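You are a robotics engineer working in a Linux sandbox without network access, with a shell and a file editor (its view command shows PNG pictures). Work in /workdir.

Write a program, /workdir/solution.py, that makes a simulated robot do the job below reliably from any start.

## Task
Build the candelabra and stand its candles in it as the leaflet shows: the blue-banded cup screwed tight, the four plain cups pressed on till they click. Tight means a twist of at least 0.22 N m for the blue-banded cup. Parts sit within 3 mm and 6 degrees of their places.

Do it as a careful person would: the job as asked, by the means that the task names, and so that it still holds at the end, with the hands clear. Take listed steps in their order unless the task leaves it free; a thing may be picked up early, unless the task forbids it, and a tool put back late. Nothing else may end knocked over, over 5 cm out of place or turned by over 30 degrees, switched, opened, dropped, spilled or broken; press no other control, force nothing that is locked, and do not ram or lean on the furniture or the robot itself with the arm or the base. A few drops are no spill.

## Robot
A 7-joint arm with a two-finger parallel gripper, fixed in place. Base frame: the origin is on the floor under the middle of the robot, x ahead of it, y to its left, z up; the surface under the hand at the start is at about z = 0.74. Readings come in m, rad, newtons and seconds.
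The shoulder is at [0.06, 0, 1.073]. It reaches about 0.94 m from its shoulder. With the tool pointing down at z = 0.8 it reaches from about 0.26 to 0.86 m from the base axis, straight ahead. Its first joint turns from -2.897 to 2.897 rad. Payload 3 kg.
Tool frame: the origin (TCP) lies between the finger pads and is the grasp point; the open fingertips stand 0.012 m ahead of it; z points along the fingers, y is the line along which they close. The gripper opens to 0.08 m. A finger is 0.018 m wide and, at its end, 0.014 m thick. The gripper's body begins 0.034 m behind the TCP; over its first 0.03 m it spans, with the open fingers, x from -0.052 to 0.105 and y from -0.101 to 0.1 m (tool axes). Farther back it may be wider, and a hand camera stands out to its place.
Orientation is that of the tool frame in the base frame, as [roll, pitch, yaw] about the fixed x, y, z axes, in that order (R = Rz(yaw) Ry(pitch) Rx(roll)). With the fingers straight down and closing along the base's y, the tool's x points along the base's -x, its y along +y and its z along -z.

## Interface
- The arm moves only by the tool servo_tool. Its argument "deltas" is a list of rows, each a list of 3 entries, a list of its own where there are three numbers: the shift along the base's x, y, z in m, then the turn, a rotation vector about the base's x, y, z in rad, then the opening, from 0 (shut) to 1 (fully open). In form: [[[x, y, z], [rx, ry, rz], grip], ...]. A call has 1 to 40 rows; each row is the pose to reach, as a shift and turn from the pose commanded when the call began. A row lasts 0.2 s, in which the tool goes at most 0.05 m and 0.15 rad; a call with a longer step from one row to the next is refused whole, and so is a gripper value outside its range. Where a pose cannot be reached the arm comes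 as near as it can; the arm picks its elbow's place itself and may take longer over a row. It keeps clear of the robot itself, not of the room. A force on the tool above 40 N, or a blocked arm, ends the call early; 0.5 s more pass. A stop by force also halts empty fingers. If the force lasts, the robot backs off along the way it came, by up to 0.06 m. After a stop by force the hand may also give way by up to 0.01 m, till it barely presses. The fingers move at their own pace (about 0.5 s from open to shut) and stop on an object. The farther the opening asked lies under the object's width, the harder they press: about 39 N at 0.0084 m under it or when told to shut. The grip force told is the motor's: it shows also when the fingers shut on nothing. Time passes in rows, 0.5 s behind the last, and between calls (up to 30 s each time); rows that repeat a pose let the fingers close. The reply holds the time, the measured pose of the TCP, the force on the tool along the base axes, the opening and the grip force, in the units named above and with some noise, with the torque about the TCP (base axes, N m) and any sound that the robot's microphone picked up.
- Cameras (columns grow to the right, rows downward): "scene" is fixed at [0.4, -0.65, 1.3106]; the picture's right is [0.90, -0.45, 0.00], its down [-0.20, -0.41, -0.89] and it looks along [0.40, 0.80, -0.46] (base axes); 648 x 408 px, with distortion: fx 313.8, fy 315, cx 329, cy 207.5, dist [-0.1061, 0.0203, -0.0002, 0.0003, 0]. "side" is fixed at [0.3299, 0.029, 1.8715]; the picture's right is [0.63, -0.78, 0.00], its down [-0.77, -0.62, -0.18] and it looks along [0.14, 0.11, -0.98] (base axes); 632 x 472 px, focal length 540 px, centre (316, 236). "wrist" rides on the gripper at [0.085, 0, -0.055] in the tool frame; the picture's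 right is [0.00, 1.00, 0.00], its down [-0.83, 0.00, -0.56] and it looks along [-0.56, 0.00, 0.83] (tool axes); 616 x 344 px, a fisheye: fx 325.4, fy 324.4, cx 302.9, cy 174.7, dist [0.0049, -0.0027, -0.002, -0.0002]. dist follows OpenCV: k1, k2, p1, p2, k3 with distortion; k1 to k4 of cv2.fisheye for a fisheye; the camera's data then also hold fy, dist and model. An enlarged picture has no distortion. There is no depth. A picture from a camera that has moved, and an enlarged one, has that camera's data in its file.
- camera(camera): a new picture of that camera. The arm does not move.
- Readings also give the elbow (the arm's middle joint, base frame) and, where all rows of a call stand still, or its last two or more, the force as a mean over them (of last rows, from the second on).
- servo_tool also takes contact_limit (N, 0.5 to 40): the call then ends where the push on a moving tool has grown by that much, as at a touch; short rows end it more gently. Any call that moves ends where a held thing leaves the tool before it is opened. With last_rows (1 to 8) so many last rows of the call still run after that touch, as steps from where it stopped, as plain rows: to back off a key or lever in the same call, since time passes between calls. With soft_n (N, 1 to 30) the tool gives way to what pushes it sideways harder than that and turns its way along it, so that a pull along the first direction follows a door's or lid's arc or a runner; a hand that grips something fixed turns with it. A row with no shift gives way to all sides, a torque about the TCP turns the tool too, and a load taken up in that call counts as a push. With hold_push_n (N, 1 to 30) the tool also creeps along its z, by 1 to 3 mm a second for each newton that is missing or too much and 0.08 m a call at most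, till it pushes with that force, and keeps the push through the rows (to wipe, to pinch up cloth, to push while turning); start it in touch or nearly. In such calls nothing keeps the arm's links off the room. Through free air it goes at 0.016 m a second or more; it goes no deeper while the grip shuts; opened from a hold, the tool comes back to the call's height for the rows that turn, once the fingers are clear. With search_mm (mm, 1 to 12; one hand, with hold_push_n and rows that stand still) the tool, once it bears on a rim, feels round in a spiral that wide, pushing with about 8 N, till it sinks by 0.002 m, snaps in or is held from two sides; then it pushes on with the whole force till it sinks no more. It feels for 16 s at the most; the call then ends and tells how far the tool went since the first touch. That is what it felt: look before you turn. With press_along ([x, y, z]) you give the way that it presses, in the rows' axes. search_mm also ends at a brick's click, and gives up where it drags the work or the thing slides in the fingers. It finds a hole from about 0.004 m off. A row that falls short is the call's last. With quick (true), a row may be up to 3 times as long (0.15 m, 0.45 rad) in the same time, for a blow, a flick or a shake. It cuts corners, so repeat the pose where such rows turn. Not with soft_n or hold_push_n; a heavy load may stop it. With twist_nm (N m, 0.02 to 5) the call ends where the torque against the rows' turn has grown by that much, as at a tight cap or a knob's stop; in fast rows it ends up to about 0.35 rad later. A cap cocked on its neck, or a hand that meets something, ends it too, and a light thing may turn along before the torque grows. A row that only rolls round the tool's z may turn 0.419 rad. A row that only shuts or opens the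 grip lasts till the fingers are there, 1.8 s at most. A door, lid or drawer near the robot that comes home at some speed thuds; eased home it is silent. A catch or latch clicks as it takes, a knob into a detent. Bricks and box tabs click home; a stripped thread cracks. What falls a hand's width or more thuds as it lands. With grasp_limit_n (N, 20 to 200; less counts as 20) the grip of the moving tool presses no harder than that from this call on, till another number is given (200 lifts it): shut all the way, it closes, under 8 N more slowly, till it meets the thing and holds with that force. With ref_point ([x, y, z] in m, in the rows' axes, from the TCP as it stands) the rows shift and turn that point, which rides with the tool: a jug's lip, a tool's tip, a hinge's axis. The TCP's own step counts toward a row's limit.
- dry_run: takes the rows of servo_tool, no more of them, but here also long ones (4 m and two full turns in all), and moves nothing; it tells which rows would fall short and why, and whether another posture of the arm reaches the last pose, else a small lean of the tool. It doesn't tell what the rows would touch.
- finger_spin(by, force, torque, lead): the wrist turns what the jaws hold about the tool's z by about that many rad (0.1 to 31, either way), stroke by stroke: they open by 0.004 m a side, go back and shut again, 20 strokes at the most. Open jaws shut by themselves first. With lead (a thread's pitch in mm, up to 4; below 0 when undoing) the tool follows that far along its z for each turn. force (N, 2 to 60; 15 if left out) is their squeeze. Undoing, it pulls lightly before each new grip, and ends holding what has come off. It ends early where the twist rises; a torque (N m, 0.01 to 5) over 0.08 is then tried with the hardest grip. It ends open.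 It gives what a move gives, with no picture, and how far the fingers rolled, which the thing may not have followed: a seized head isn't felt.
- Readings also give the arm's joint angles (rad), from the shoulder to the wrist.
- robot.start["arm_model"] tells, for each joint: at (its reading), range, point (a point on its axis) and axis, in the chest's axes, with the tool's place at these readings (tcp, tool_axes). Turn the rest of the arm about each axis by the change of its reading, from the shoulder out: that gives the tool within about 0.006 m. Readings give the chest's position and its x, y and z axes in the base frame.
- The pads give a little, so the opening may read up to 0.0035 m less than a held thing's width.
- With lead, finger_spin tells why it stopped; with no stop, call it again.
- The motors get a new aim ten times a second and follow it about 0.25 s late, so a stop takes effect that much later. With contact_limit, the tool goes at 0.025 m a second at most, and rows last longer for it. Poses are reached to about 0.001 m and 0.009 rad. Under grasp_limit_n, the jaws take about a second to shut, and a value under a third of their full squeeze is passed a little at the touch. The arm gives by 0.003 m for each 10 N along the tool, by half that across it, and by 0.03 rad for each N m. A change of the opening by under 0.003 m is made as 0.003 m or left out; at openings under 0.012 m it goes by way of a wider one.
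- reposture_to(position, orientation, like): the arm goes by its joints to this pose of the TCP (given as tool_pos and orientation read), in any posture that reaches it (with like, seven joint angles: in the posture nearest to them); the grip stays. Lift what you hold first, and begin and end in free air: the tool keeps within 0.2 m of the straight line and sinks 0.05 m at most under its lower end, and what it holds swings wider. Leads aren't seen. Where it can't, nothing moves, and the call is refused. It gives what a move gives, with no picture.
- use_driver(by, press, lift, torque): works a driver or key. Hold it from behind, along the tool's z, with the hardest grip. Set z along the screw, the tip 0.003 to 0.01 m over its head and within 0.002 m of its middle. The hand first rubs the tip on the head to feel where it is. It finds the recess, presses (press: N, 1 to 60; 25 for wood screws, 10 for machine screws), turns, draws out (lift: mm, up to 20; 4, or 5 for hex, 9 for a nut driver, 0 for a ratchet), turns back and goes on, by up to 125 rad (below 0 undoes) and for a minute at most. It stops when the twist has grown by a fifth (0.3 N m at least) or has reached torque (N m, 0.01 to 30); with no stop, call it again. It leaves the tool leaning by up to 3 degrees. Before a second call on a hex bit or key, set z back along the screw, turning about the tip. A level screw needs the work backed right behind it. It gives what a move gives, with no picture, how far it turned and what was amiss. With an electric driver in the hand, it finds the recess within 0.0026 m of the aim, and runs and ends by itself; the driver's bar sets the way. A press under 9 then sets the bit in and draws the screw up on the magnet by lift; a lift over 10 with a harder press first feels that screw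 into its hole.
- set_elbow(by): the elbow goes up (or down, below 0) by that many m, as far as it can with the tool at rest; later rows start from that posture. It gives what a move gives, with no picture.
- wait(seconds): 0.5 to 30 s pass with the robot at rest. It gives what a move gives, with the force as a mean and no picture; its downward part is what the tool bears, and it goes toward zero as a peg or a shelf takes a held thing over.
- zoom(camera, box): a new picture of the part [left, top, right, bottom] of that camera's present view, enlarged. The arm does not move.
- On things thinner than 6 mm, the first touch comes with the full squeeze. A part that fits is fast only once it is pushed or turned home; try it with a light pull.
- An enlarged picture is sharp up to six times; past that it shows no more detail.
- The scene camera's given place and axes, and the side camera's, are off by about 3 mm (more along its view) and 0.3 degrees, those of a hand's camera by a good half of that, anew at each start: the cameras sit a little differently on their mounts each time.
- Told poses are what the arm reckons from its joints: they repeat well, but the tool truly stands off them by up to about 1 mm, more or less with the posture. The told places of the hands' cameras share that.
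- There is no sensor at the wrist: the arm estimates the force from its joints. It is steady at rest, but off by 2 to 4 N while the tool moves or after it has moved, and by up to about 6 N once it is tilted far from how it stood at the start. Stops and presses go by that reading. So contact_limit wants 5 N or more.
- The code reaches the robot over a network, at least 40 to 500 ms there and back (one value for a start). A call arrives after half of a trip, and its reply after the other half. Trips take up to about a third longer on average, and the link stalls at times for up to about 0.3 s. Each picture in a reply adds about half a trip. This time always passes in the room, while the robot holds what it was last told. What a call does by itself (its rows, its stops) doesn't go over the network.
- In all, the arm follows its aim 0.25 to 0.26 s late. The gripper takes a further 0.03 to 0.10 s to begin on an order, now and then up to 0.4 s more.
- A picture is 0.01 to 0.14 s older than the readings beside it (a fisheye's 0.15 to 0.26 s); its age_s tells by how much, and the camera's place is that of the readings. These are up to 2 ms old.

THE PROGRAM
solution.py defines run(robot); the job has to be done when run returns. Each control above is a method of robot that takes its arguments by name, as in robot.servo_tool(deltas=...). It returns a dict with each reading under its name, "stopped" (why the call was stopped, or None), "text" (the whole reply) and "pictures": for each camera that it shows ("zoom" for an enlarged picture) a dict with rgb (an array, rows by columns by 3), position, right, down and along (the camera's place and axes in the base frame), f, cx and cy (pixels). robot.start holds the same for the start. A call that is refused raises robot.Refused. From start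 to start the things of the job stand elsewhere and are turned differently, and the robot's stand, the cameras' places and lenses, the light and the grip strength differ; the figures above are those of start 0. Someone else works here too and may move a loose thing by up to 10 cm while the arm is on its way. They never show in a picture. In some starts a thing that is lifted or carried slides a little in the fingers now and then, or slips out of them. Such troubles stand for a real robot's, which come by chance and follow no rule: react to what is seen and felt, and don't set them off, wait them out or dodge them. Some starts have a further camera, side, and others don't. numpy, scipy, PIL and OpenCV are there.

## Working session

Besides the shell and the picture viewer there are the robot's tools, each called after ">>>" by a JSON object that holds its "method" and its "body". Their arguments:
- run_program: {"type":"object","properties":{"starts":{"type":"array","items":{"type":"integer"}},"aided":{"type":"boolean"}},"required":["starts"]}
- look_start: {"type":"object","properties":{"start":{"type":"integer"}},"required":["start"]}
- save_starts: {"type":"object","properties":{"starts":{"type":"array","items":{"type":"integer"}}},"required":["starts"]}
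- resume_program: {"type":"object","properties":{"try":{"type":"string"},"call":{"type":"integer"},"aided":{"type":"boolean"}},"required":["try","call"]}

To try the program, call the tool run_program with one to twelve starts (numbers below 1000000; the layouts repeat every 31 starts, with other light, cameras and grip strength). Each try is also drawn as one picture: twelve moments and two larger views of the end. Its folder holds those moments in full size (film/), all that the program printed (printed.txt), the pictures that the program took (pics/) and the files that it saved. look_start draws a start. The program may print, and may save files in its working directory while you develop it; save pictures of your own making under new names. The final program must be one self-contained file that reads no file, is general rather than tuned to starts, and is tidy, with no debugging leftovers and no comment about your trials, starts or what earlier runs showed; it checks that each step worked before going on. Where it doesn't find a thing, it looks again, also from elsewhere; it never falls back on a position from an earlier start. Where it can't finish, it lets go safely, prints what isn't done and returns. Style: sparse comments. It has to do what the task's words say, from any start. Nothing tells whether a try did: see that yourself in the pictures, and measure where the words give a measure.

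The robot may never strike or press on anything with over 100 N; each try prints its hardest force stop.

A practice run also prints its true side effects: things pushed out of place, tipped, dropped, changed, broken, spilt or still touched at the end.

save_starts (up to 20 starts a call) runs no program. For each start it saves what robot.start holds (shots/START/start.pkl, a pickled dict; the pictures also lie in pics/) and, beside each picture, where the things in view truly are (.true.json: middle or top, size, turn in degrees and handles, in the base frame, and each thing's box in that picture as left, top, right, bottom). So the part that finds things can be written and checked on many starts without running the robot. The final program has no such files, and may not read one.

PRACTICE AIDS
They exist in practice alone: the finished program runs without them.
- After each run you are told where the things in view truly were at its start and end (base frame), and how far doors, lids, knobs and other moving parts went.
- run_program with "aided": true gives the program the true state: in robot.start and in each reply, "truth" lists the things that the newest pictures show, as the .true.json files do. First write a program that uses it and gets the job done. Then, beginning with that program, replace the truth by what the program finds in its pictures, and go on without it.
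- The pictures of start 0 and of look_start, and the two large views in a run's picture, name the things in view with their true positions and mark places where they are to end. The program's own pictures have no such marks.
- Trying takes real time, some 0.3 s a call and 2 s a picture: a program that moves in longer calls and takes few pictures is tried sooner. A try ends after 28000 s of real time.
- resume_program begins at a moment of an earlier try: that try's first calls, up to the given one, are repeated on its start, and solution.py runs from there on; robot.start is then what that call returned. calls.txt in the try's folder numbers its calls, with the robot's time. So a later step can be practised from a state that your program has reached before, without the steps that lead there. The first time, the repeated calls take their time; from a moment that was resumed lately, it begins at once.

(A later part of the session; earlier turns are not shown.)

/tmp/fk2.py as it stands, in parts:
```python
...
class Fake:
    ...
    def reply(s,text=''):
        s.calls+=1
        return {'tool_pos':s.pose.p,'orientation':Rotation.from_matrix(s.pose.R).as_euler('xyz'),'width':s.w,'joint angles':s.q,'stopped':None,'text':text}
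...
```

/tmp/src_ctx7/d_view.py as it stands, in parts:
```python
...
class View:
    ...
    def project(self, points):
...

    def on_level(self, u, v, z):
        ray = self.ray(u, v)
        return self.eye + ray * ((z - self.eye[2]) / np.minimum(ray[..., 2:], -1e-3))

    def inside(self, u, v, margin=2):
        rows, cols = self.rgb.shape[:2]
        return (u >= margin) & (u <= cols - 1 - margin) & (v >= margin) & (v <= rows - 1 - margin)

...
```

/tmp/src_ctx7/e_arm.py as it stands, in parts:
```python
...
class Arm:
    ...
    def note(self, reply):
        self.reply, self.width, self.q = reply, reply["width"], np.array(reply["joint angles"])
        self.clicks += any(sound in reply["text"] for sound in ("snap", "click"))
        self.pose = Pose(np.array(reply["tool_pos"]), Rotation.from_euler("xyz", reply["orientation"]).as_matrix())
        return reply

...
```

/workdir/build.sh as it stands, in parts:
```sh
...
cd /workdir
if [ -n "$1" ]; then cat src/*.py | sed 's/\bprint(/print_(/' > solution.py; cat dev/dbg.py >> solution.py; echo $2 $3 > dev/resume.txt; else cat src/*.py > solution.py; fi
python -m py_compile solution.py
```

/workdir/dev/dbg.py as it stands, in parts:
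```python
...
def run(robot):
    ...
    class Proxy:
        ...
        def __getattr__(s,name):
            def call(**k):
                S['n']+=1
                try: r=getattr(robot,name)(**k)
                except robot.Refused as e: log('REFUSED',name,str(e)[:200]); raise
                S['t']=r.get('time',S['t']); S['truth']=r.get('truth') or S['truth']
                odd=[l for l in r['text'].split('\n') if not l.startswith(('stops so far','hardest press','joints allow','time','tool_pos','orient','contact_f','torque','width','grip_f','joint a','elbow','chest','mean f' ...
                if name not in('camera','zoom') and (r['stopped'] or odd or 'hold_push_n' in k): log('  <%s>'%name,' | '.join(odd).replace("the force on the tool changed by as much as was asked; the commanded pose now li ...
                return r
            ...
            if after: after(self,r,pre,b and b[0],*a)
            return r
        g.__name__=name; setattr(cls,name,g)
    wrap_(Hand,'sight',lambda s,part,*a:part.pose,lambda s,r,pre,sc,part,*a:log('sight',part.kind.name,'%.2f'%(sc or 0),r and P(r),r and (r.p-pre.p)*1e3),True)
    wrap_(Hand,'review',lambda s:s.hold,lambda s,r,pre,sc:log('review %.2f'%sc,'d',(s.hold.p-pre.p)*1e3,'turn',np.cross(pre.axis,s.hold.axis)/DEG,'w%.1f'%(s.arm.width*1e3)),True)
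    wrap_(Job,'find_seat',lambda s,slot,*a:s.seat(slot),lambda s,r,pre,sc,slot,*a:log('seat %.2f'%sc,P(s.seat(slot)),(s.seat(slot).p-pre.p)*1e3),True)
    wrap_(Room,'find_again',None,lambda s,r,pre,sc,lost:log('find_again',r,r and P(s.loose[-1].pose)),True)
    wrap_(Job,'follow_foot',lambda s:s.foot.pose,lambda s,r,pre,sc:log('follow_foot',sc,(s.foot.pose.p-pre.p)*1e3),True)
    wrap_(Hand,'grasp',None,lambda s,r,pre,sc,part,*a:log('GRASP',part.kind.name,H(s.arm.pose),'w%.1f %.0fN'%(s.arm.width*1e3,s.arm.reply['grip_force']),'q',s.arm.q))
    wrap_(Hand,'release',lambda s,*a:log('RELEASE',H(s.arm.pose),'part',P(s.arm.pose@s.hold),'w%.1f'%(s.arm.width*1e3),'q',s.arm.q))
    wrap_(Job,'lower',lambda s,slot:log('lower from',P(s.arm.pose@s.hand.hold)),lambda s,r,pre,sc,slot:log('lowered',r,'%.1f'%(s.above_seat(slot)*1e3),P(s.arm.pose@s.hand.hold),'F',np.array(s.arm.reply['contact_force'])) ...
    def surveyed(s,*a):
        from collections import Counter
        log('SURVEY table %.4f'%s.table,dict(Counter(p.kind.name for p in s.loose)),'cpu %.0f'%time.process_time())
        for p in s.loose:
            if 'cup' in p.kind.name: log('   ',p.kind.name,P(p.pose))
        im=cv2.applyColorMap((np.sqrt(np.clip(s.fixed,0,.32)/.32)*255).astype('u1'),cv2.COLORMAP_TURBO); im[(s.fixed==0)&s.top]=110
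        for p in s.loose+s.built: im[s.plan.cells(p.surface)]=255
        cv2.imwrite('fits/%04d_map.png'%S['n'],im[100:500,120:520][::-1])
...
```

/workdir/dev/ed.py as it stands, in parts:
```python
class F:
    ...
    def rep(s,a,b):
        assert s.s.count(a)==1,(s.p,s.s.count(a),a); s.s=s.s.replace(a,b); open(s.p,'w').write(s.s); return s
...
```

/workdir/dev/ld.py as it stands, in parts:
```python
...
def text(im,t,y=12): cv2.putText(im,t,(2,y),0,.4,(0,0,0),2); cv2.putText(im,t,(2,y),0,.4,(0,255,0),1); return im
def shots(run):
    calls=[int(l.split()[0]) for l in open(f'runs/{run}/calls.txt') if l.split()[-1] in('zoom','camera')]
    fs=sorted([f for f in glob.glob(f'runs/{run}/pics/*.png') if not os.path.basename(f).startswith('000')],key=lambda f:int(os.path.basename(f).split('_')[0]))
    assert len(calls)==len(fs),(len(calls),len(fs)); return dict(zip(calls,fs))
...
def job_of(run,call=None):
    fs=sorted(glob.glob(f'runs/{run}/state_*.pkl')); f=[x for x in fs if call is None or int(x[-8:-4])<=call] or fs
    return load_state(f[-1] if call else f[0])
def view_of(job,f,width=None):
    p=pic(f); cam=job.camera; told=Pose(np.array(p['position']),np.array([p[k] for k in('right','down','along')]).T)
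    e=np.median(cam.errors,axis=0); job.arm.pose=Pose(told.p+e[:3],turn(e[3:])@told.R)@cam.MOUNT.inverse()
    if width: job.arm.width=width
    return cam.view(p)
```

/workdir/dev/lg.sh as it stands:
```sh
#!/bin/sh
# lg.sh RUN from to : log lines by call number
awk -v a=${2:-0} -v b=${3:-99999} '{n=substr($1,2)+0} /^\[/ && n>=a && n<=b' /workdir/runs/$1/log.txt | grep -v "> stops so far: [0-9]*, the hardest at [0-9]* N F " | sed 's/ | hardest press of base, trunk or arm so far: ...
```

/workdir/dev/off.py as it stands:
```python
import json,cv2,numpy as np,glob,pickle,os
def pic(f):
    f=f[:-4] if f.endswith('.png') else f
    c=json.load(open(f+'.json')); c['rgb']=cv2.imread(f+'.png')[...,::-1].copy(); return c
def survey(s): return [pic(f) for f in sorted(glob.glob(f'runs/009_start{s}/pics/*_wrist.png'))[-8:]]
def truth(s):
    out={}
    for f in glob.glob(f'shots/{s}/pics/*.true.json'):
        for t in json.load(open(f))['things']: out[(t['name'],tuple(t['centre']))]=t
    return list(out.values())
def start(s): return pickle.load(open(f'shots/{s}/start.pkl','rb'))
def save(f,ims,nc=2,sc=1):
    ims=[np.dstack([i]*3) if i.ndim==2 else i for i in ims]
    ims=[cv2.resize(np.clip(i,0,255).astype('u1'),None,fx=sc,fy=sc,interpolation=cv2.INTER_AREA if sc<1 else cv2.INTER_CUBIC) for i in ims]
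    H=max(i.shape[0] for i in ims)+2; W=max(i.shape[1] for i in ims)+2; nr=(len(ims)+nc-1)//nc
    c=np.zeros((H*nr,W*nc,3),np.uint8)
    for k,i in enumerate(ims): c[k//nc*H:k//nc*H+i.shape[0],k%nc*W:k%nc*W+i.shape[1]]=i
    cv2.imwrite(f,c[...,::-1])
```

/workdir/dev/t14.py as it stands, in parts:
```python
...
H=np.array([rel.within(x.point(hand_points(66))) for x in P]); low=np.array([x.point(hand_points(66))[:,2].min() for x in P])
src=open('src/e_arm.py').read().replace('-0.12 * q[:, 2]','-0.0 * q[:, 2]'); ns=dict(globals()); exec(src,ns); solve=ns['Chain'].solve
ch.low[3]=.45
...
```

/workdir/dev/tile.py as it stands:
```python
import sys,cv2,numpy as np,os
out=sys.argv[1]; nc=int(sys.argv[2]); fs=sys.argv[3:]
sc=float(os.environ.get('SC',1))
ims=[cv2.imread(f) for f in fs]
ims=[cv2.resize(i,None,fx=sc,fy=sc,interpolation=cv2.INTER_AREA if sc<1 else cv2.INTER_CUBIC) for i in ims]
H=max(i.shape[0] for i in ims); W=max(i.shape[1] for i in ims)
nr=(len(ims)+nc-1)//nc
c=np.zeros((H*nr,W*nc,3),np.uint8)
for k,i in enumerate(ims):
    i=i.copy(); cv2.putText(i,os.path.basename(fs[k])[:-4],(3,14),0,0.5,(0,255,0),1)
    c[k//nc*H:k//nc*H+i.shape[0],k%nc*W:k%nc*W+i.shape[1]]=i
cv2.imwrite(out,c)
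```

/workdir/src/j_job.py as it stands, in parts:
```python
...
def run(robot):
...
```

```bash
cd /workdir && cat > /tmp/e.py <<'E'
exec(open('dev/ed.py').read())
F('src/d_view.py').rep('''    def on_level(self, u, v, z):
        ray = self.ray(u, v)
        return self.eye + ray * ((z - self.eye[2]) / np.minimum(ray[..., 2:], -1e-3))

''','')
F('src/e_arm.py').rep('''        self.reply, self.width, self.q = reply, reply["width"], np.array(reply["joint angles"])
''','''        self.width, self.q = reply["width"], np.array(reply["joint angles"])
''')
F('dev/dbg.py').rep("s.arm.reply['grip_force']","S['r']['grip_force']").rep("s.arm.reply['contact_force']","S['r']['contact_force']").rep("                S['t']=r.get(","                if 'grip_force' in r: S['r']=r\n                S['t']=r.get(")
E
python /tmp/e.py; grep -n "reply" dev/state.py; cat dev/state.py; ./build.sh d
```

```text
import pickle as _pk
def _names():
    g={('g',k):v for k,v in globals().items() if isinstance(v,(type,Shape,Group)) and getattr(v,'__module__','')==Pose.__module__}
    g.update({('k',k):v for k,v in KINDS.items()})
    return g
def dump_state(obj,path,robot=None):
    ids={id(v):k for k,v in _names().items()}
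    class P(_pk.Pickler):
        def persistent_id(self,o):
            if o is robot and robot is not None: return ('robot','')
            if type(o).__name__=='function' and '<locals>' in o.__qualname__: return ('none','')
            if isinstance(o,list) and o and isinstance(o[0],tuple) and len(o[0])==2 and isinstance(o[0][1],dict) and 'grain' in o[0][1]: return ('none','')
            if isinstance(o,dict) and 'pictures' in o and 'text' in o: return ('none','')
            return ids.get(id(o))
    with open(path,'wb') as f: P(f).dump(obj)
def load_state(path,robot=None):
    g=_names(); g[('robot','')]=robot; g[('none','')]=None
    class U(_pk.Unpickler):
        def persistent_load(self,k): return g[tuple(k)]
    with open(path,'rb') as f: return U(f).load()
```

>>> {"method": "run_program", "body": {"starts": [15,38,43,65], "aided": true}}

```text
start 15: the program ran to its end; ended at 9738 s after 5397 calls; force stops 1, the hardest at 40 N; side effects: none; picture: runs/034_start15/film.png
truly, at the start (base frame, m): candelabra foot middle [0.569, 0.352, 0.834], turned -140.0 degrees; china stem middle [0.758, -0.064, 0.775], turned -59.0 degrees; brass collar middle [0.273, 0.256, 0.747], turned 86.0 degrees; four-armed branch middle [0.647, 0.053, 0.765], turned 0.0 degrees; china ball middle [0.486, 0.222, 0.756], turned 134.0 degrees; drip pan middle [0.175, 0.475, 0.765], turned -45.0 degrees; blue taper candle middle [0.803, 0.158, 0.796], turned -50.0 degrees; drip pan middle [0.237, 0.414, 0.765], turned -45.0 degrees; blue taper candle middle [0.837, 0.117, 0.796], turned -50.0 degrees; drip pan middle [0.298, 0.352, 0.765], turned -45.0 degrees; blue taper candle middle [0.872, 0.077, 0.796], turned -50.0 degrees; drip pan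 middle [0.261, 0.5, 0.765], turned -45.0 degrees; blue taper candle middle [0.734, 0.238, 0.796], turned -50.0 degrees; drip pan middle [0.323, 0.438, 0.765], turned -45.0 degrees; cream taper candle middle [0.769, 0.198, 0.796], turned -50.0 degrees; plain brass cup middle [0.118, 0.516, 0.755], turned -87.0 degrees
truly, at the end (base frame, m): candelabra foot middle [0.57, 0.352, 0.834], turned -142.0 degrees; china stem middle [0.571, 0.352, 0.803], turned -53.0 degrees; brass collar middle [0.571, 0.353, 0.845], turned 74.0 degrees; four-armed branch middle [0.571, 0.353, 0.861], turned -12.0 degrees; china ball middle [0.571, 0.352, 0.898], turned 129.0 degrees; drip pan middle [0.59, 0.439, 0.877], turned -49.0 degrees; blue taper candle middle [0.657, 0.335, 0.943], turned -53.0 degrees; drip pan middle [0.485, 0.372, 0.877], turned -12.0 degrees; blue taper candle middle [0.638, 0.076, 0.79], turned -141.0 degrees; drip pan middle [0.552, 0.268, 0.877], turned -78.0 degrees; blue taper candle middle [0.872, 0.077, 0.796], turned -50.0 degrees; drip pan middle [0.571, 0.353, 0.919], turned -42.0 degrees; blue taper candle middle [0.734, 0.238, 0.796], turned -50.0 degrees; drip pan middle [0.657, 0.334, 0.877], turned 29.0 degrees; cream taper candle middle [0.769, 0.198, 0.796], turned -50.0 degrees; plain brass cup middle [0.484, 0.371, 0.895], turned -89.0 degrees
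[294] not all parts were found
[507] not all parts were found
[999] plain cup on arm 2: the part slipped out of the fingers
[1246] plain cup on arm 3: no plain cup was found
[1403] plain cup on arm 3: no plain cup was found
[1772] plain cup on arm 4: no plain cup was found
[1940] plain cup on arm 4: no plain cup was found
[2168] plain cup on arm 4: the arm met something on its way
[2416] plain cup on arm 4: no plain cup was found
[2626] plain cup on arm 4: no plain cup was found
[2839] plain cup on arm 4: no plain cup was found
[3131] plain cup on arm 4: no plain cup was found
[3463] blue candle on arm 2: the place for the blue candle is not where it was
[3588] blue candle on arm 2: the place for the blue candle is not where it was
[3833] blue candle on arm 2: the place for the blue candle is not where it was
[4084] blue candle on arm 2: the place for the blue candle is not where it was
[4332] blue candle on arm 2: the place for the blue candle is not where it was
[4604] blue candle on arm 2: the place for the blue candle is not where it was
[4888] blue candle on arm 2: the place for the blue candle is not where it was
[5157] blue candle on arm 2: the place for the blue candle is not where it was
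[5389] blue candle on arm 2: the place for the blue candle is not where it was
[5389] Giving up: too many attempts
[5397] Not done: blue candle on arm 2, blue candle on arm 3, blue candle on arm 4, cream candle in the middle

start 38: the program ran to its end; ended at 4301 s after 2006 calls; force stops 0; side effects: none; picture: runs/034_start38/film.png
truly, at the start (base frame, m): candelabra foot middle [0.506, 0.34, 0.834], turned -115.0 degrees; china stem middle [0.69, -0.086, 0.775], turned -89.0 degrees; brass collar middle [0.119, 0.399, 0.747], turned -65.0 degrees; four-armed branch middle [0.585, 0.12, 0.765], turned -52.0 degrees; china ball middle [0.325, 0.278, 0.756], turned -44.0 degrees; drip pan middle [0.139, 0.504, 0.765], turned -44.0 degrees; blue taper candle middle [0.759, 0.171, 0.796], turned -43.0 degrees; drip pan middle [0.201, 0.443, 0.765], turned -44.0 degrees; blue taper candle middle [0.798, 0.135, 0.796], turned -43.0 degrees; drip pan middle [0.264, 0.382, 0.765], turned -44.0 degrees; blue taper candle middle [0.837, 0.099, 0.796], turned -43.0 degrees; drip pan middle [0.224, 0.529, 0.765], turned -44.0 degrees; blue taper candle middle [0.682, 0.243, 0.796], turned -43.0 degrees; drip pan middle [0.287, 0.468, 0.765], turned -44.0 degrees; cream taper candle middle [0.72, 0.207, 0.796], turned -43.0 degrees; plain brass cup middle [0.36, 0.647, 0.754], turned 146.0 degrees
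truly, at the end (base frame, m): candelabra foot middle [0.506, 0.34, 0.834], turned -115.0 degrees; china stem middle [0.507, 0.341, 0.803], turned -82.0 degrees; brass collar middle [0.506, 0.34, 0.845], turned -59.0 degrees; four-armed branch middle [0.506, 0.34, 0.861], turned -8.0 degrees; china ball middle [0.507, 0.34, 0.898], turned -43.0 degrees; drip pan middle [0.519, 0.427, 0.877], turned -25.0 degrees; blue taper candle middle [0.759, 0.171, 0.796], turned -43.0 degrees; drip pan middle [0.494, 0.253, 0.877], turned -19.0 degrees; blue taper candle middle [0.798, 0.135, 0.796], turned -43.0 degrees; drip pan middle [0.594, 0.328, 0.877], turned -47.0 degrees; blue taper candle middle [0.837, 0.099, 0.796], turned -43.0 degrees; drip pan middle [0.507, 0.34, 0.919], turned -38.0 degrees; blue taper candle middle [0.682, 0.243, 0.796], turned -43.0 degrees; drip pan middle [0.419, 0.353, 0.877], turned -76.0 degrees; cream taper candle middle [0.72, 0.207, 0.796], turned -43.0 degrees; plain brass cup middle [0.494, 0.253, 0.895], turned 32.0 degrees
[198] the part slipped out of the fingers
[214] the part slipped out of the fingers
[456] branch in the middle: the part slipped out of the fingers
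[757] plain cup on arm 4: the part slipped out of the fingers
[883] plain cup on arm 4: no plain cup was found
[1042] plain cup on arm 4: no plain cup was found
[1200] plain cup on arm 4: no plain cup was found
[1364] plain cup on arm 4: no plain cup was found
[1526] plain cup on arm 4: no plain cup was found
[1700] plain cup on arm 4: no plain cup was found
[1854] plain cup on arm 4: no plain cup was found
[2004] plain cup on arm 4: no plain cup was found
[2004] Giving up: too many attempts
[2006] Not done: plain cup on arm 4, blue candle on arm 1, blue candle on arm 2, blue candle on arm 3, blue candle on arm 4, cream candle in the middle

start 43: the program ran to its end; ended at 2225 s after 1082 calls; force stops 0; side effects: none; picture: runs/034_start43/film.png
truly, at the start (base frame, m): candelabra foot middle [0.478, 0.445, 0.834], turned -59.0 degrees; china stem middle [0.831, 0.216, 0.775], turned -15.0 degrees; brass collar middle [0.423, 0.338, 0.747], turned -1.0 degrees; four-armed branch middle [0.576, 0.124, 0.765], turned 0.0 degrees; china ball middle [0.453, 0.26, 0.756], turned -116.0 degrees; drip pan middle [0.09, 0.593, 0.765], turned -44.0 degrees; blue taper candle middle [0.725, 0.209, 0.796], turned -45.0 degrees; drip pan middle [0.153, 0.533, 0.765], turned -44.0 degrees; blue taper candle middle [0.762, 0.171, 0.796], turned -45.0 degrees; drip pan middle [0.215, 0.473, 0.765], turned -44.0 degrees; blue taper candle middle [0.8, 0.134, 0.796], turned -45.0 degrees; drip pan middle [0.175, 0.62, 0.765], turned -44.0 degrees; blue taper candle middle [0.65, 0.284, 0.796], turned -45.0 degrees; drip pan middle [0.238, 0.559, 0.765], turned -44.0 degrees; cream taper candle middle [0.687, 0.246, 0.796], turned -45.0 degrees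; plain brass cup middle [0.336, 0.393, 0.754], turned -159.0 degrees
truly, at the end (base frame, m): candelabra foot middle [0.479, 0.445, 0.834], turned -59.0 degrees; china stem middle [0.479, 0.444, 0.803], turned -103.0 degrees; brass collar middle [0.479, 0.445, 0.845], turned -4.0 degrees; four-armed branch middle [0.479, 0.445, 0.861], turned 2.0 degrees; china ball middle [0.48, 0.445, 0.898], turned -123.0 degrees; drip pan middle [0.568, 0.448, 0.877], turned -33.0 degrees; blue taper candle middle [0.482, 0.357, 0.943], turned -50.0 degrees; drip pan middle [0.482, 0.356, 0.877], turned -95.0 degrees; blue taper candle middle [0.391, 0.442, 0.943], turned -55.0 degrees; drip pan middle [0.479, 0.444, 0.919], turned -42.0 degrees; blue taper candle middle [0.567, 0.447, 0.943], turned -49.0 degrees; drip pan middle [0.392, 0.442, 0.877], turned -21.0 degrees; blue taper candle middle [0.477, 0.533, 0.943], turned -38.0 degrees; drip pan middle [0.476, 0.533, 0.877], turned -67.0 degrees; cream taper candle middle [0.479, 0.444, 0.985], turned -44.0 degrees; plain brass cup middle [0.567, 0.448, 0.895], turned -158.0 degrees
[181] the part slipped out of the fingers
[343] collar in the middle: the fingers missed the collar
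[746] plain cup on arm 3: the part slipped out of the fingers
[766] plain cup on arm 3: the plain cup does not show in the fingers as it should
[1082] The candelabra is built and its candles stand.

start 65: the program ran to its end; ended at 1825 s after 794 calls; force stops 0; side effects: none; picture: runs/034_start65/film.png
truly, at the start (base frame, m): candelabra foot middle [0.45, 0.397, 0.834], turned -30.0 degrees; china stem middle [0.829, 0.267, 0.775], turned -103.0 degrees; brass collar middle [-0.004, 0.515, 0.747], turned -138.0 degrees; four-armed branch middle [0.511, 0.167, 0.765], turned -127.0 degrees; china ball middle [0.333, 0.31, 0.756], turned 43.0 degrees; drip pan middle [0.069, 0.581, 0.765], turned -45.0 degrees; blue taper candle middle [0.689, 0.244, 0.796], turned -45.0 degrees; drip pan middle [0.131, 0.52, 0.765], turned -45.0 degrees; blue taper candle middle [0.727, 0.207, 0.796], turned -45.0 degrees; drip pan middle [0.192, 0.458, 0.765], turned -45.0 degrees; blue taper candle middle [0.764, 0.169, 0.796], turned -45.0 degrees; drip pan middle [0.155, 0.606, 0.765], turned -45.0 degrees; blue taper candle middle [0.614, 0.319, 0.796], turned -45.0 degrees; drip pan middle [0.217, 0.544, 0.765], turned -45.0 degrees; cream taper candle middle [0.652, 0.282, 0.796], turned -45.0 degrees; plain brass cup middle [0.155, 0.691, 0.762], turned 106.0 degrees
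truly, at the end (base frame, m): candelabra foot middle [0.45, 0.397, 0.834], turned -30.0 degrees; china stem middle [0.451, 0.397, 0.803], turned -133.0 degrees; brass collar middle [0.45, 0.397, 0.845], turned -138.0 degrees; four-armed branch middle [0.45, 0.397, 0.861], turned -90.0 degrees; china ball middle [0.45, 0.397, 0.898], turned 15.0 degrees; drip pan middle [0.451, 0.397, 0.919], turned -45.0 degrees; blue taper candle middle [0.451, 0.309, 0.943], turned -52.0 degrees; drip pan middle [0.363, 0.396, 0.877], turned -68.0 degrees; blue taper candle middle [0.363, 0.396, 0.943], turned -38.0 degrees; drip pan middle [0.45, 0.485, 0.877], turned -99.0 degrees; blue taper candle middle [0.45, 0.485, 0.943], turned -39.0 degrees; drip pan middle [0.539, 0.397, 0.877], turned -67.0 degrees; blue taper candle middle [0.539, 0.397, 0.943], turned -50.0 degrees; drip pan middle [0.451, 0.309, 0.877], turned -7.0 degrees; cream taper candle middle [0.451, 0.397, 0.985], turned -45.0 degrees; plain brass cup middle [0.538, 0.398, 0.895], turned 69.0 degrees
[194] the plain cup is no longer where it was
[794] The candelabra is built and its candles stand.
```

```bash
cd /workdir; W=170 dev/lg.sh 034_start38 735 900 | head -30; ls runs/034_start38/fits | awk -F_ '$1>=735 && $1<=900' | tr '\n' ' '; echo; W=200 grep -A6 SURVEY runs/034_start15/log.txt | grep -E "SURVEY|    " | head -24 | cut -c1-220
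```

```text
[736 t1808] review 0.94 d [ 0.4 -0.4  0.8] turn [0.6 0.  0. ] w30.0
[737 t1808] seat 0.93 (493.6 253.3 136.8) lean 0.0@0 [-1.1 -0.6  0. ]
[738 t1812] lower from (493.7 252.9 152.9) lean 0.3@61
[740 t1817]   <servo_tool> stopped in row 6: touch F [-0.1  1.   2.1] z165.6 w30.0 
[740 t1817] lowered True 1.0 (493.6 253.2 137.8) lean 0.3@61 F [-0.1  1.   2.1]
[741 t1820]   <servo_tool>  F [-1.4  0.7 12.9] z165.3 w30.0 
[742 t1822]   <servo_tool>  F [-1.5  1.1 13.2] z165.3 w30.0 
[743 t1824]   <servo_tool>  F [-2.5  0.2 17.4] z165.2 w30.0 
[744 t1827]   <servo_tool> heard: snap F [-4.4  0.2 18.4] z164.1 w30.0 
[745 t1829]   <servo_tool>  F [-0.2  1.7  2. ] z164.1 w30.0 
[745 t1829] RELEASE (494.1 253.7 164.1) f115 t-0 part (494.5 253.4 136.3) lean 0.3@-170 w30.0 q [ 0.9  0.1 -0.3  2.4  0.1  0.6 -1.5]
[749 t1836] sight plain cup 0.95 (494.0 253.3 136.8) lean 0.2@-71 [ 0.4 -0.  -0. ]
[749 t1836] == done fit plain cup on arm 3  real 1000 cpu 279
[749 t1836] SET_ASIDE plain cup (465.7 618.9 13.9) lean 86.8@-4
[752 t1849] sight plain cup 0.95 (466.4 617.8 13.5) lean 87.7@-4 [ 0.8 -1.1 -0.4]
[755 t1858] shut w29.6
[755 t1858] GRASP plain cup (490.8 615.7 18.0) f-5 t-0 w29.6 42N q [ 1.2  1.1 -0.4  1.2  0.4  0.9  0.8]
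[757 t1864]   <servo_tool> stopped in row 5: the held thing left the tool; the commanded pose is now the measured one F [ 1.2  0.3 -0.3] z220.2 w0.0 
[757 t1864] PRINT plain cup on arm 4: the part slipped out of the fingers
[757 t1864] RECOVER (1,) w0.0 (490.4 616.5 220.2) f-5 t-0
[758 t1865] RELEASE (490.6 616.5 220.0) f-5 t-0 part (466.7 618.4 216.1) lean 87.9@-5 w0.0 q [ 1.3  0.8 -0.4  1.2  0.3  1.2  0.9]
[764 t1874] find_again False False
[767 t1882] follow_foot 0.50952387 [0. 0. 0.]
[873 t2064] SURVEY table 0.7405 {'blue candle': 4, 'cream candle': 1} cpu 316
[876 t2074] sight branch 0.87 (506.7 339.6 112.1) lean 0.2@12 [ 0.8 -0.8  0.5]
[876 t2074] follow_arms -0.3
[879 t2083] sight plain cup 0.10 None None
[881 t2088] sight plain cup 0.22 None None
[883 t2093] sight plain cup 0.11 None None
[883 t2093] PRINT plain cup on arm 4: no plain cup was found
0736_review.jpg 0737_find_seat.jpg 0749_sight.jpg 0752_sight.jpg 0764_find_again.jpg 0767_follow_foot.jpg 0873_map.png 0876_sight.jpg 0879_sight.jpg 0881_sight.jpg 0883_sight.jpg 0888_follow_foot.jpg 
[294 t525] SURVEY table 0.7393 {'foot': 1, 'pan': 5, 'stem': 1, 'branch': 1, 'blue-banded cup': 1, 'collar': 1, 'plain cup': 3, 'ball': 1, 'blue candle': 4, 'cream candle': 1} cpu 172
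[294 t525]     blue-banded cup (210.9 330.1 1.6) lean 0.1@-126
[294 t525]     plain cup (402.3 310.0 13.1) lean 87.4@101
[294 t525]     plain cup (517.8 493.7 12.3) lean 85.9@-20
[294 t525]     plain cup (378.4 225.6 13.3) lean 87.6@73
[507 t880] SURVEY table 0.7393 {'foot': 1, 'pan': 5, 'branch': 1, 'blue-banded cup': 1, 'plain cup': 3, 'ball': 1, 'blue candle': 4, 'cream candle': 1, 'stem': 1} cpu 251
[507 t880]     blue-banded cup (210.9 330.1 1.6) lean 0.1@-126
[507 t880]     plain cup (402.3 310.0 13.1) lean 87.4@101
[507 t880]     plain cup (517.8 493.7 12.3) lean 85.9@-20
[507 t880]     plain cup (378.8 226.9 13.1) lean 87.4@73
[716 t1261] SURVEY table 0.7393 {'foot': 1, 'pan': 5, 'stem': 1, 'branch': 1, 'blue-banded cup': 1, 'plain cup': 3, 'ball': 1, 'collar': 1, 'blue candle': 4, 'cream candle': 1} cpu 363
[716 t1261]     blue-banded cup (210.9 330.1 1.6) lean 0.1@-126
[716 t1261]     plain cup (402.3 310.0 13.1) lean 87.4@101
[716 t1261]     plain cup (517.8 493.7 12.3) lean 85.9@-20
[716 t1261]     plain cup (378.8 226.9 13.1) lean 87.4@73
[1199 t2417] SURVEY table 0.7398 {'plain cup': 1, 'blue candle': 4, 'cream candle': 1} cpu 581
[1199 t2417]     plain cup (479.2 549.6 14.6) lean 88.9@158
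[1393 t2768] SURVEY table 0.7398 {'blue candle': 4, 'cream candle': 1} cpu 658
[1706 t3334] SURVEY table 0.7398 {'plain cup': 1, 'blue candle': 4, 'cream candle': 1} cpu 840
[1706 t3334]     plain cup (137.7 524.8 13.0) lean 86.5@-179
[1929 t3724] SURVEY table 0.7398 {'blue candle': 4, 'cream candle': 1} cpu 904
[2162 t4116] SURVEY table 0.7398 {'plain cup': 1, 'blue candle': 4, 'cream candle': 1} cpu 982
[2162 t4116]     plain cup (533.5 433.4 13.5) lean 87.3@-172
[2405 t4543] SURVEY table 0.7398 {'blue candle': 4, 'cream candle': 1} cpu 1098
```

View /workdir/runs/034_start38/film.png

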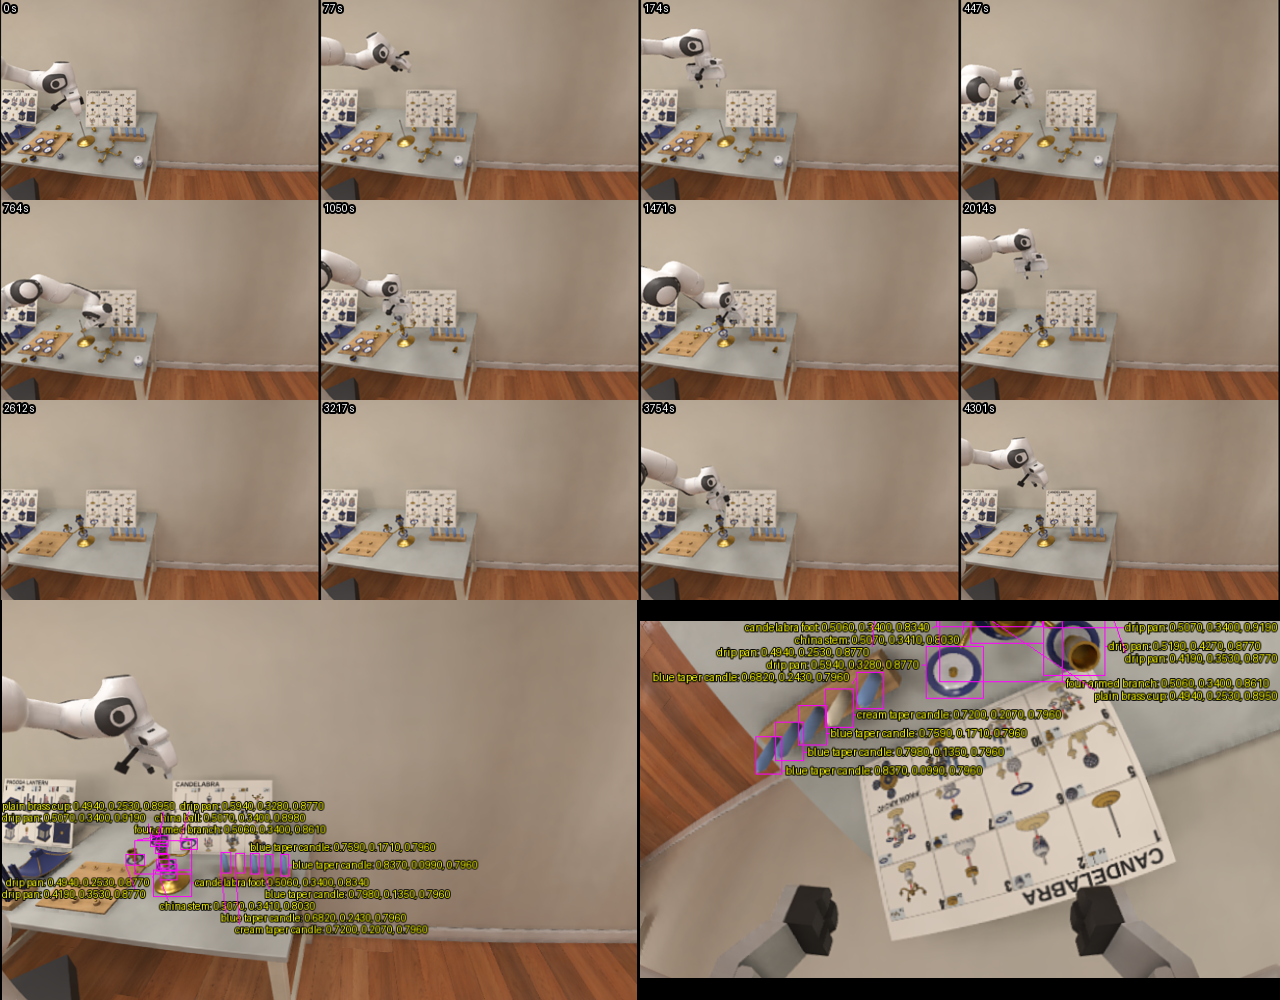

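```bash
cd /workdir && cat dev/at.py; sed -n 753,766p runs/034_start38/calls.txt; grep -n -i "thud\|heard" runs/034_start38/log.txt | grep -v snap | head; cat > /tmp/a.py <<'E'
exec(open('dev/ld.py').read())
import subprocess
sh=shots('034_start38'); ks=[k for k in sh if 750<=k<=810]; print([(k,sh[k][-12:]) for k in ks])
w=[sh[k] for k in ks if 'wrist' in sh[k]]
subprocess.run(['python','dev/tile.py','pics/t.png','3',sh[752],sh[764],'runs/034_start38/fits/0873_map.png']+w[5:11])
E
python /tmp/a.py
```

```text
import json
exec(open('dev/ld.py').read())
ims=[]
for spec in sys.argv[1:]:
    run,x,y,k=spec.split(','); job=job_of(run); sh=shots(run); P=np.array([float(x)/1e3,float(y)/1e3,.765]); c=[]
    for n,f in sh.items():
        if 'zoom' not in f or n<10: continue
        p=json.load(open(f[:-4]+'.json')); d=np.linalg.norm(np.cross(P-p['position'],p['along']))
        if d<.035: c.append((n,f))
    print(spec,[n for n,f in c])
    for n,f in c[::max(1,len(c)//int(k))][:int(k)]: ims.append(text(cv2.resize(np.array(pic(f)['rgb'])[...,:3].astype('u1'),(400,400),interpolation=cv2.INTER_AREA),'%s %d'%(run,n)))
save('pics/t.png',ims,4)
753 1858.0 s servo_tool
754 1860.5 s servo_tool
755 1863.7 s servo_tool
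756 1865.1 s wait
757 1866.8 s servo_tool
758 1868.9 s servo_tool
759 1871.2 s servo_tool
760 1873.1 s reposture_to
761 1874.5 s wait
762 1874.9 s zoom
763 1881.0 s reposture_to
764 1882.4 s wait
765 1882.8 s zoom
766 1884.7 s servo_tool
22:[214 t449]   <servo_tool> heard: thud | stopped in row 5: the held thing left the tool; the commanded pose is now the measured one F [0.7 0.3 0.3] z97.8 w0.0 
[(750, '818_zoom.png'), (762, '830_zoom.png'), (765, '833_zoom.png'), (769, '37_wrist.png'), (772, '40_wrist.png'), (775, '43_wrist.png'), (778, '47_wrist.png'), (781, '50_wrist.png'), (784, '53_wrist.png'), (787, '56_wrist.png'), (790, '59_wrist.png'), (793, '62_wrist.png'), (796, '65_wrist.png'), (799, '68_wrist.png'), (802, '71_wrist.png'), (805, '74_wrist.png'), (808, '77_wrist.png')]Traceback (most recent call last):
  File "/tmp/a.py", line 5, in <module>
    subprocess.run(['python','dev/tile.py','pics/t.png','3',sh[752],sh[764],'runs/034_start38/fits/0873_map.png']+w[5:11])
                                                            ~~^^^^^
KeyError: 752
```

View /workdir/pics/t.png

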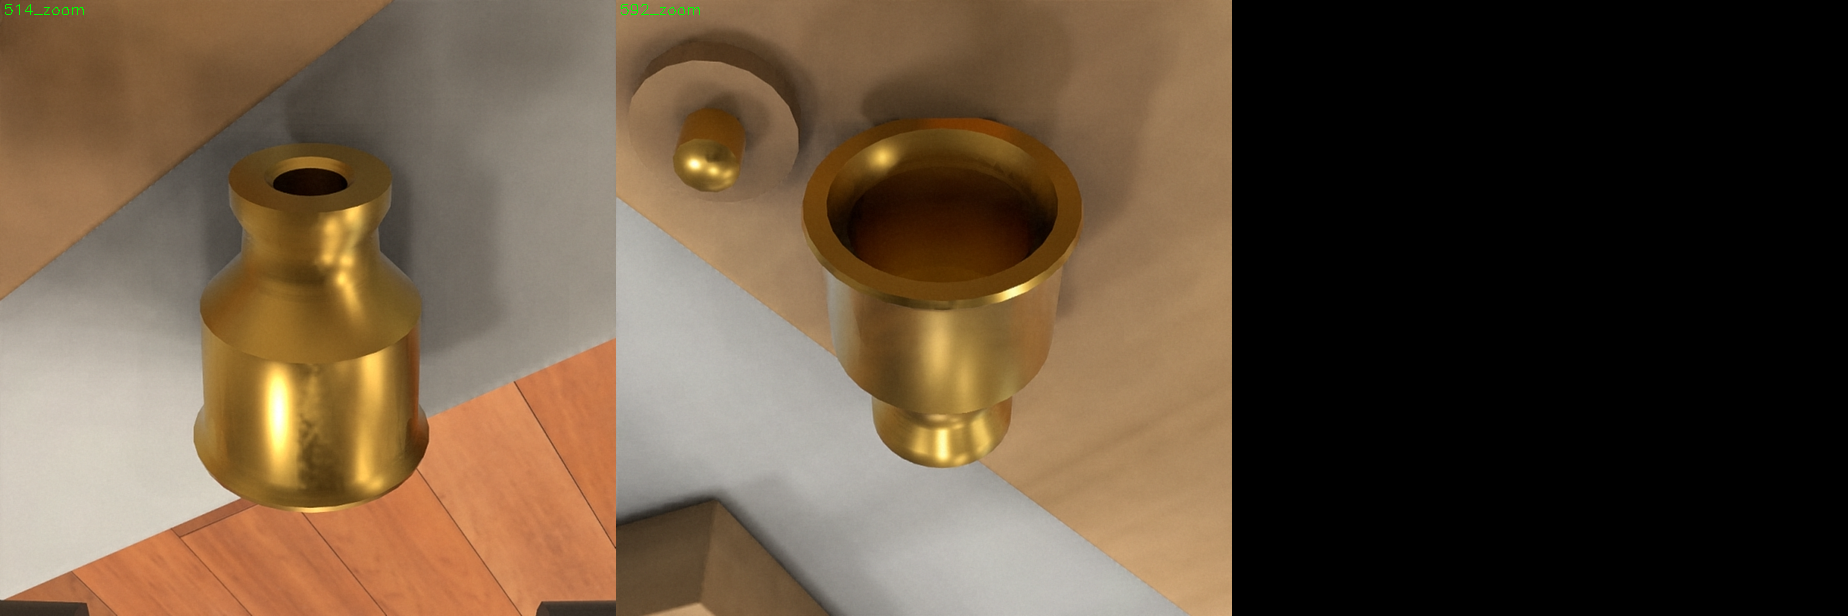

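```bash
cd /workdir && cat > /tmp/a.py <<'E'
exec(open('dev/ld.py').read())
import subprocess
sh=shots('034_start38'); ks=[k for k in sh if 750<=k<=830]
w=[sh[k] for k in ks if 'wrist' in sh[k]]
subprocess.run(['python','dev/tile.py','pics/t.png','3',sh[750],sh[762],'runs/034_start38/fits/0873_map.png']+w[5:8]+w[12:15],env=dict(os.environ,SC='0.8'))
E
python /tmp/a.py; cat dev/tile.py
```

```text
import sys,cv2,numpy as np,os
out=sys.argv[1]; nc=int(sys.argv[2]); fs=sys.argv[3:]
sc=float(os.environ.get('SC',1))
ims=[cv2.imread(f) for f in fs]
ims=[cv2.resize(i,None,fx=sc,fy=sc,interpolation=cv2.INTER_AREA if sc<1 else cv2.INTER_CUBIC) for i in ims]
H=max(i.shape[0] for i in ims); W=max(i.shape[1] for i in ims)
nr=(len(ims)+nc-1)//nc
c=np.zeros((H*nr,W*nc,3),np.uint8)
for k,i in enumerate(ims):
    i=i.copy(); cv2.putText(i,os.path.basename(fs[k])[:-4],(3,14),0,0.5,(0,255,0),1)
    c[k//nc*H:k//nc*H+i.shape[0],k%nc*W:k%nc*W+i.shape[1]]=i
cv2.imwrite(out,c)
```

View /workdir/pics/t.png

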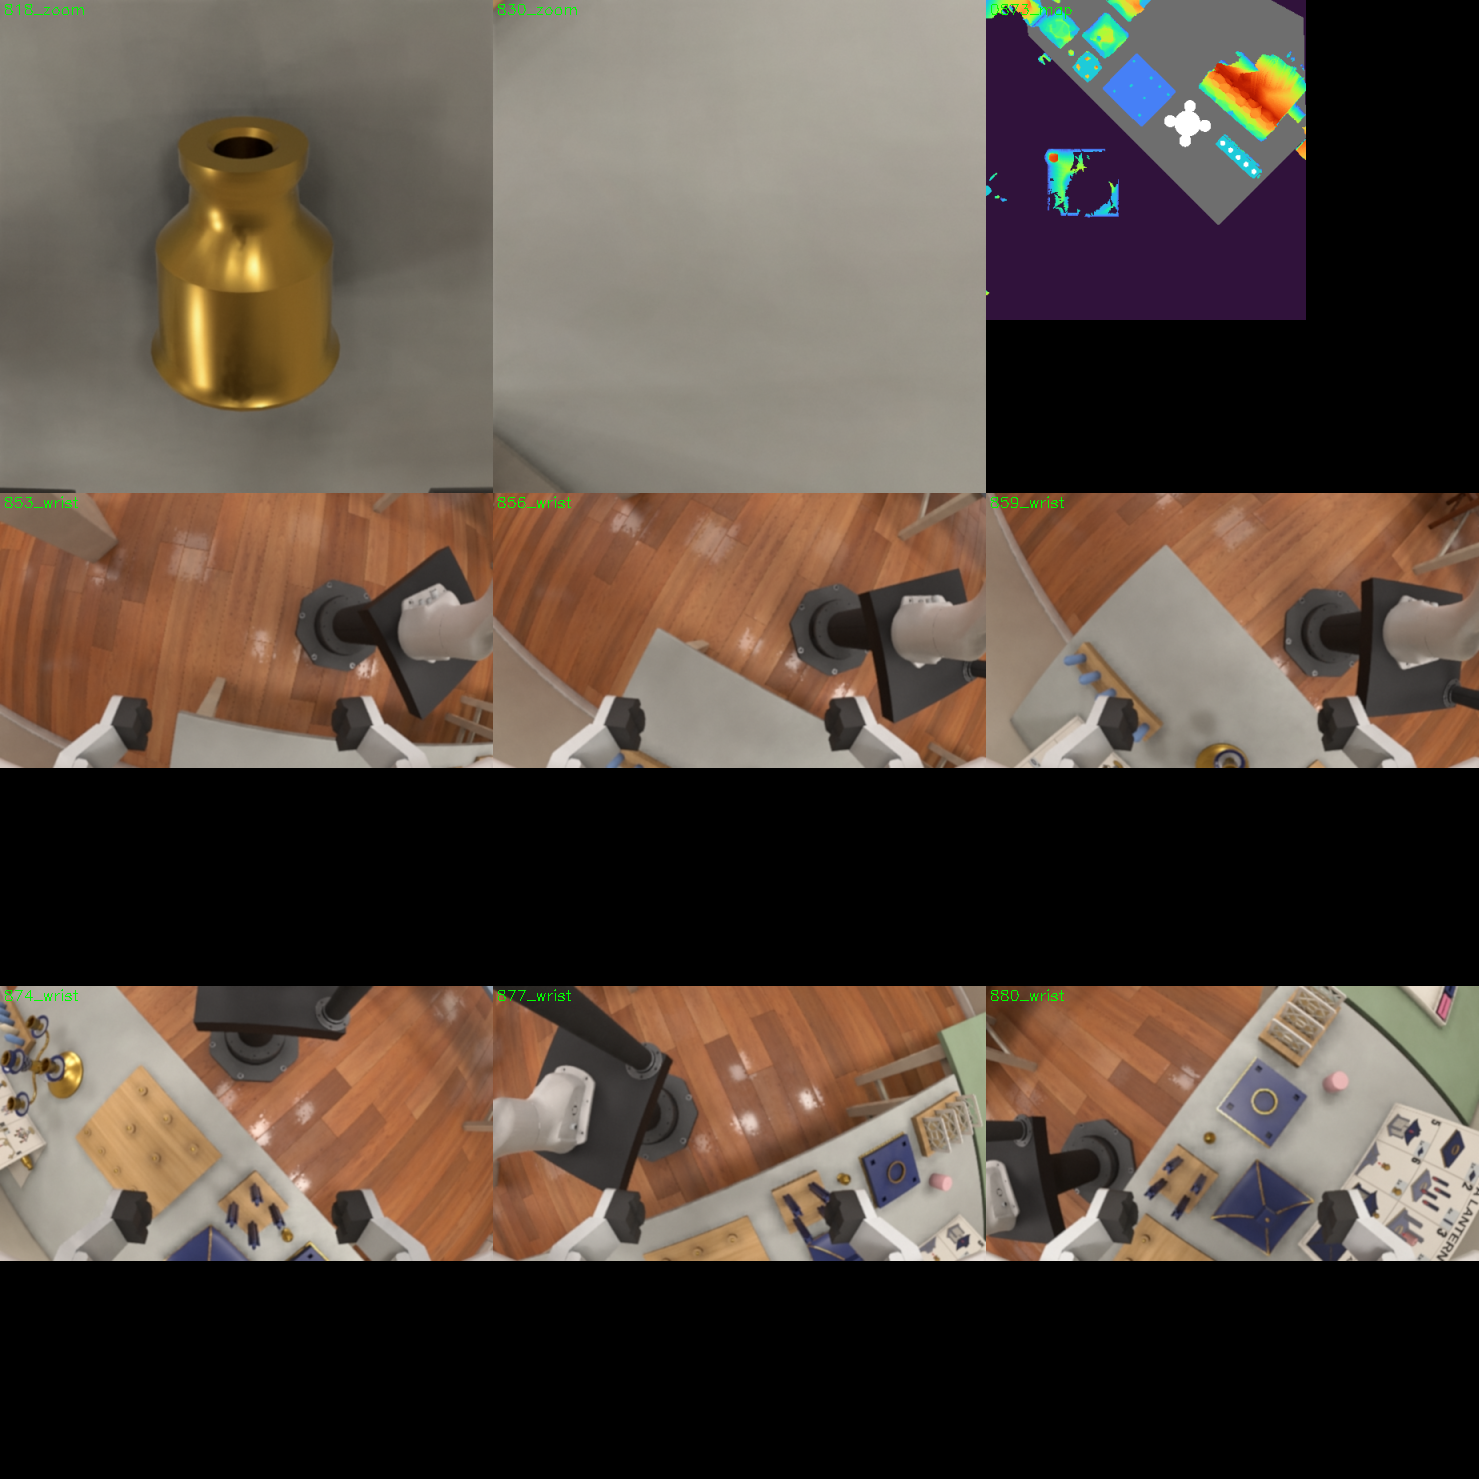

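```bash
cd /workdir && cat > dev/crops.py <<'E'
# crops.py run,from,to,x,y[,half] : crops of wide pictures round a place
exec(open('dev/ld.py').read())
ims=[]
for spec in sys.argv[1:]:
    run,a,b,x,y,*h=spec.split(','); job=job_of(run); sh=shots(run); P=np.array([float(x)/1e3,float(y)/1e3,.755]); h=int(h[0]) if h else 50
    for n,f in sh.items():
        if int(a)<=n<=int(b) and 'wrist' in f:
            v=view_of(job,f,.08); u,w=v.project(P)
            if v.inside(u,w):
                im=np.pad(v.rgb.astype('u1'),((h,h),(h,h),(0,0)))[int(w):int(w)+2*h,int(u):int(u)+2*h]
                im=cv2.resize(im,(250,250),interpolation=cv2.INTER_CUBIC); cv2.circle(im,(125,125),2,(255,0,0),-1); ims.append(text(im,'%s %d'%(run[-7:],n)))
save('pics/t.png',ims,min(6,len(ims)))
E
python dev/crops.py 034_start38,766,840,530,630,45; python - <<'E'
exec(open('/workdir/dev/ld.py').read())
E
```

```text
(no output)
```

View /workdir/pics/t.png

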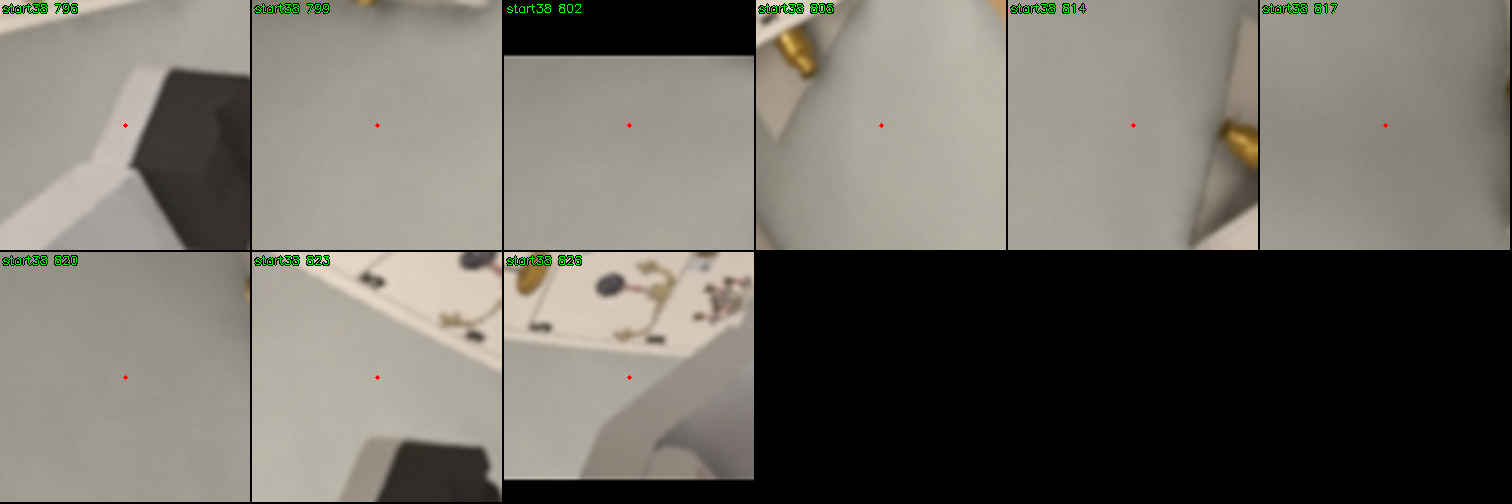

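```bash
cd /workdir && python dev/crops.py 034_start38,766,840,560,560,80; cp pics/t.png pics/t1.png; python dev/crops.py 034_start15,1,100,118,516,30; cp pics/t.png pics/t2.png; python dev/at.py 034_start15,118,516,4; python - <<'E'
import cv2,numpy as np
ims=[cv2.imread('/workdir/pics/%s.png'%n) for n in('t1','t2','t')]; W=max(i.shape[1] for i in ims)
cv2.imwrite('/workdir/pics/t.png',np.vstack([np.pad(i,((0,0),(0,W-i.shape[1]),(0,0))) for i in ims]))
E
```

```text
034_start15,118,516,4 [99, 246, 383, 601, 1510, 1718]
```

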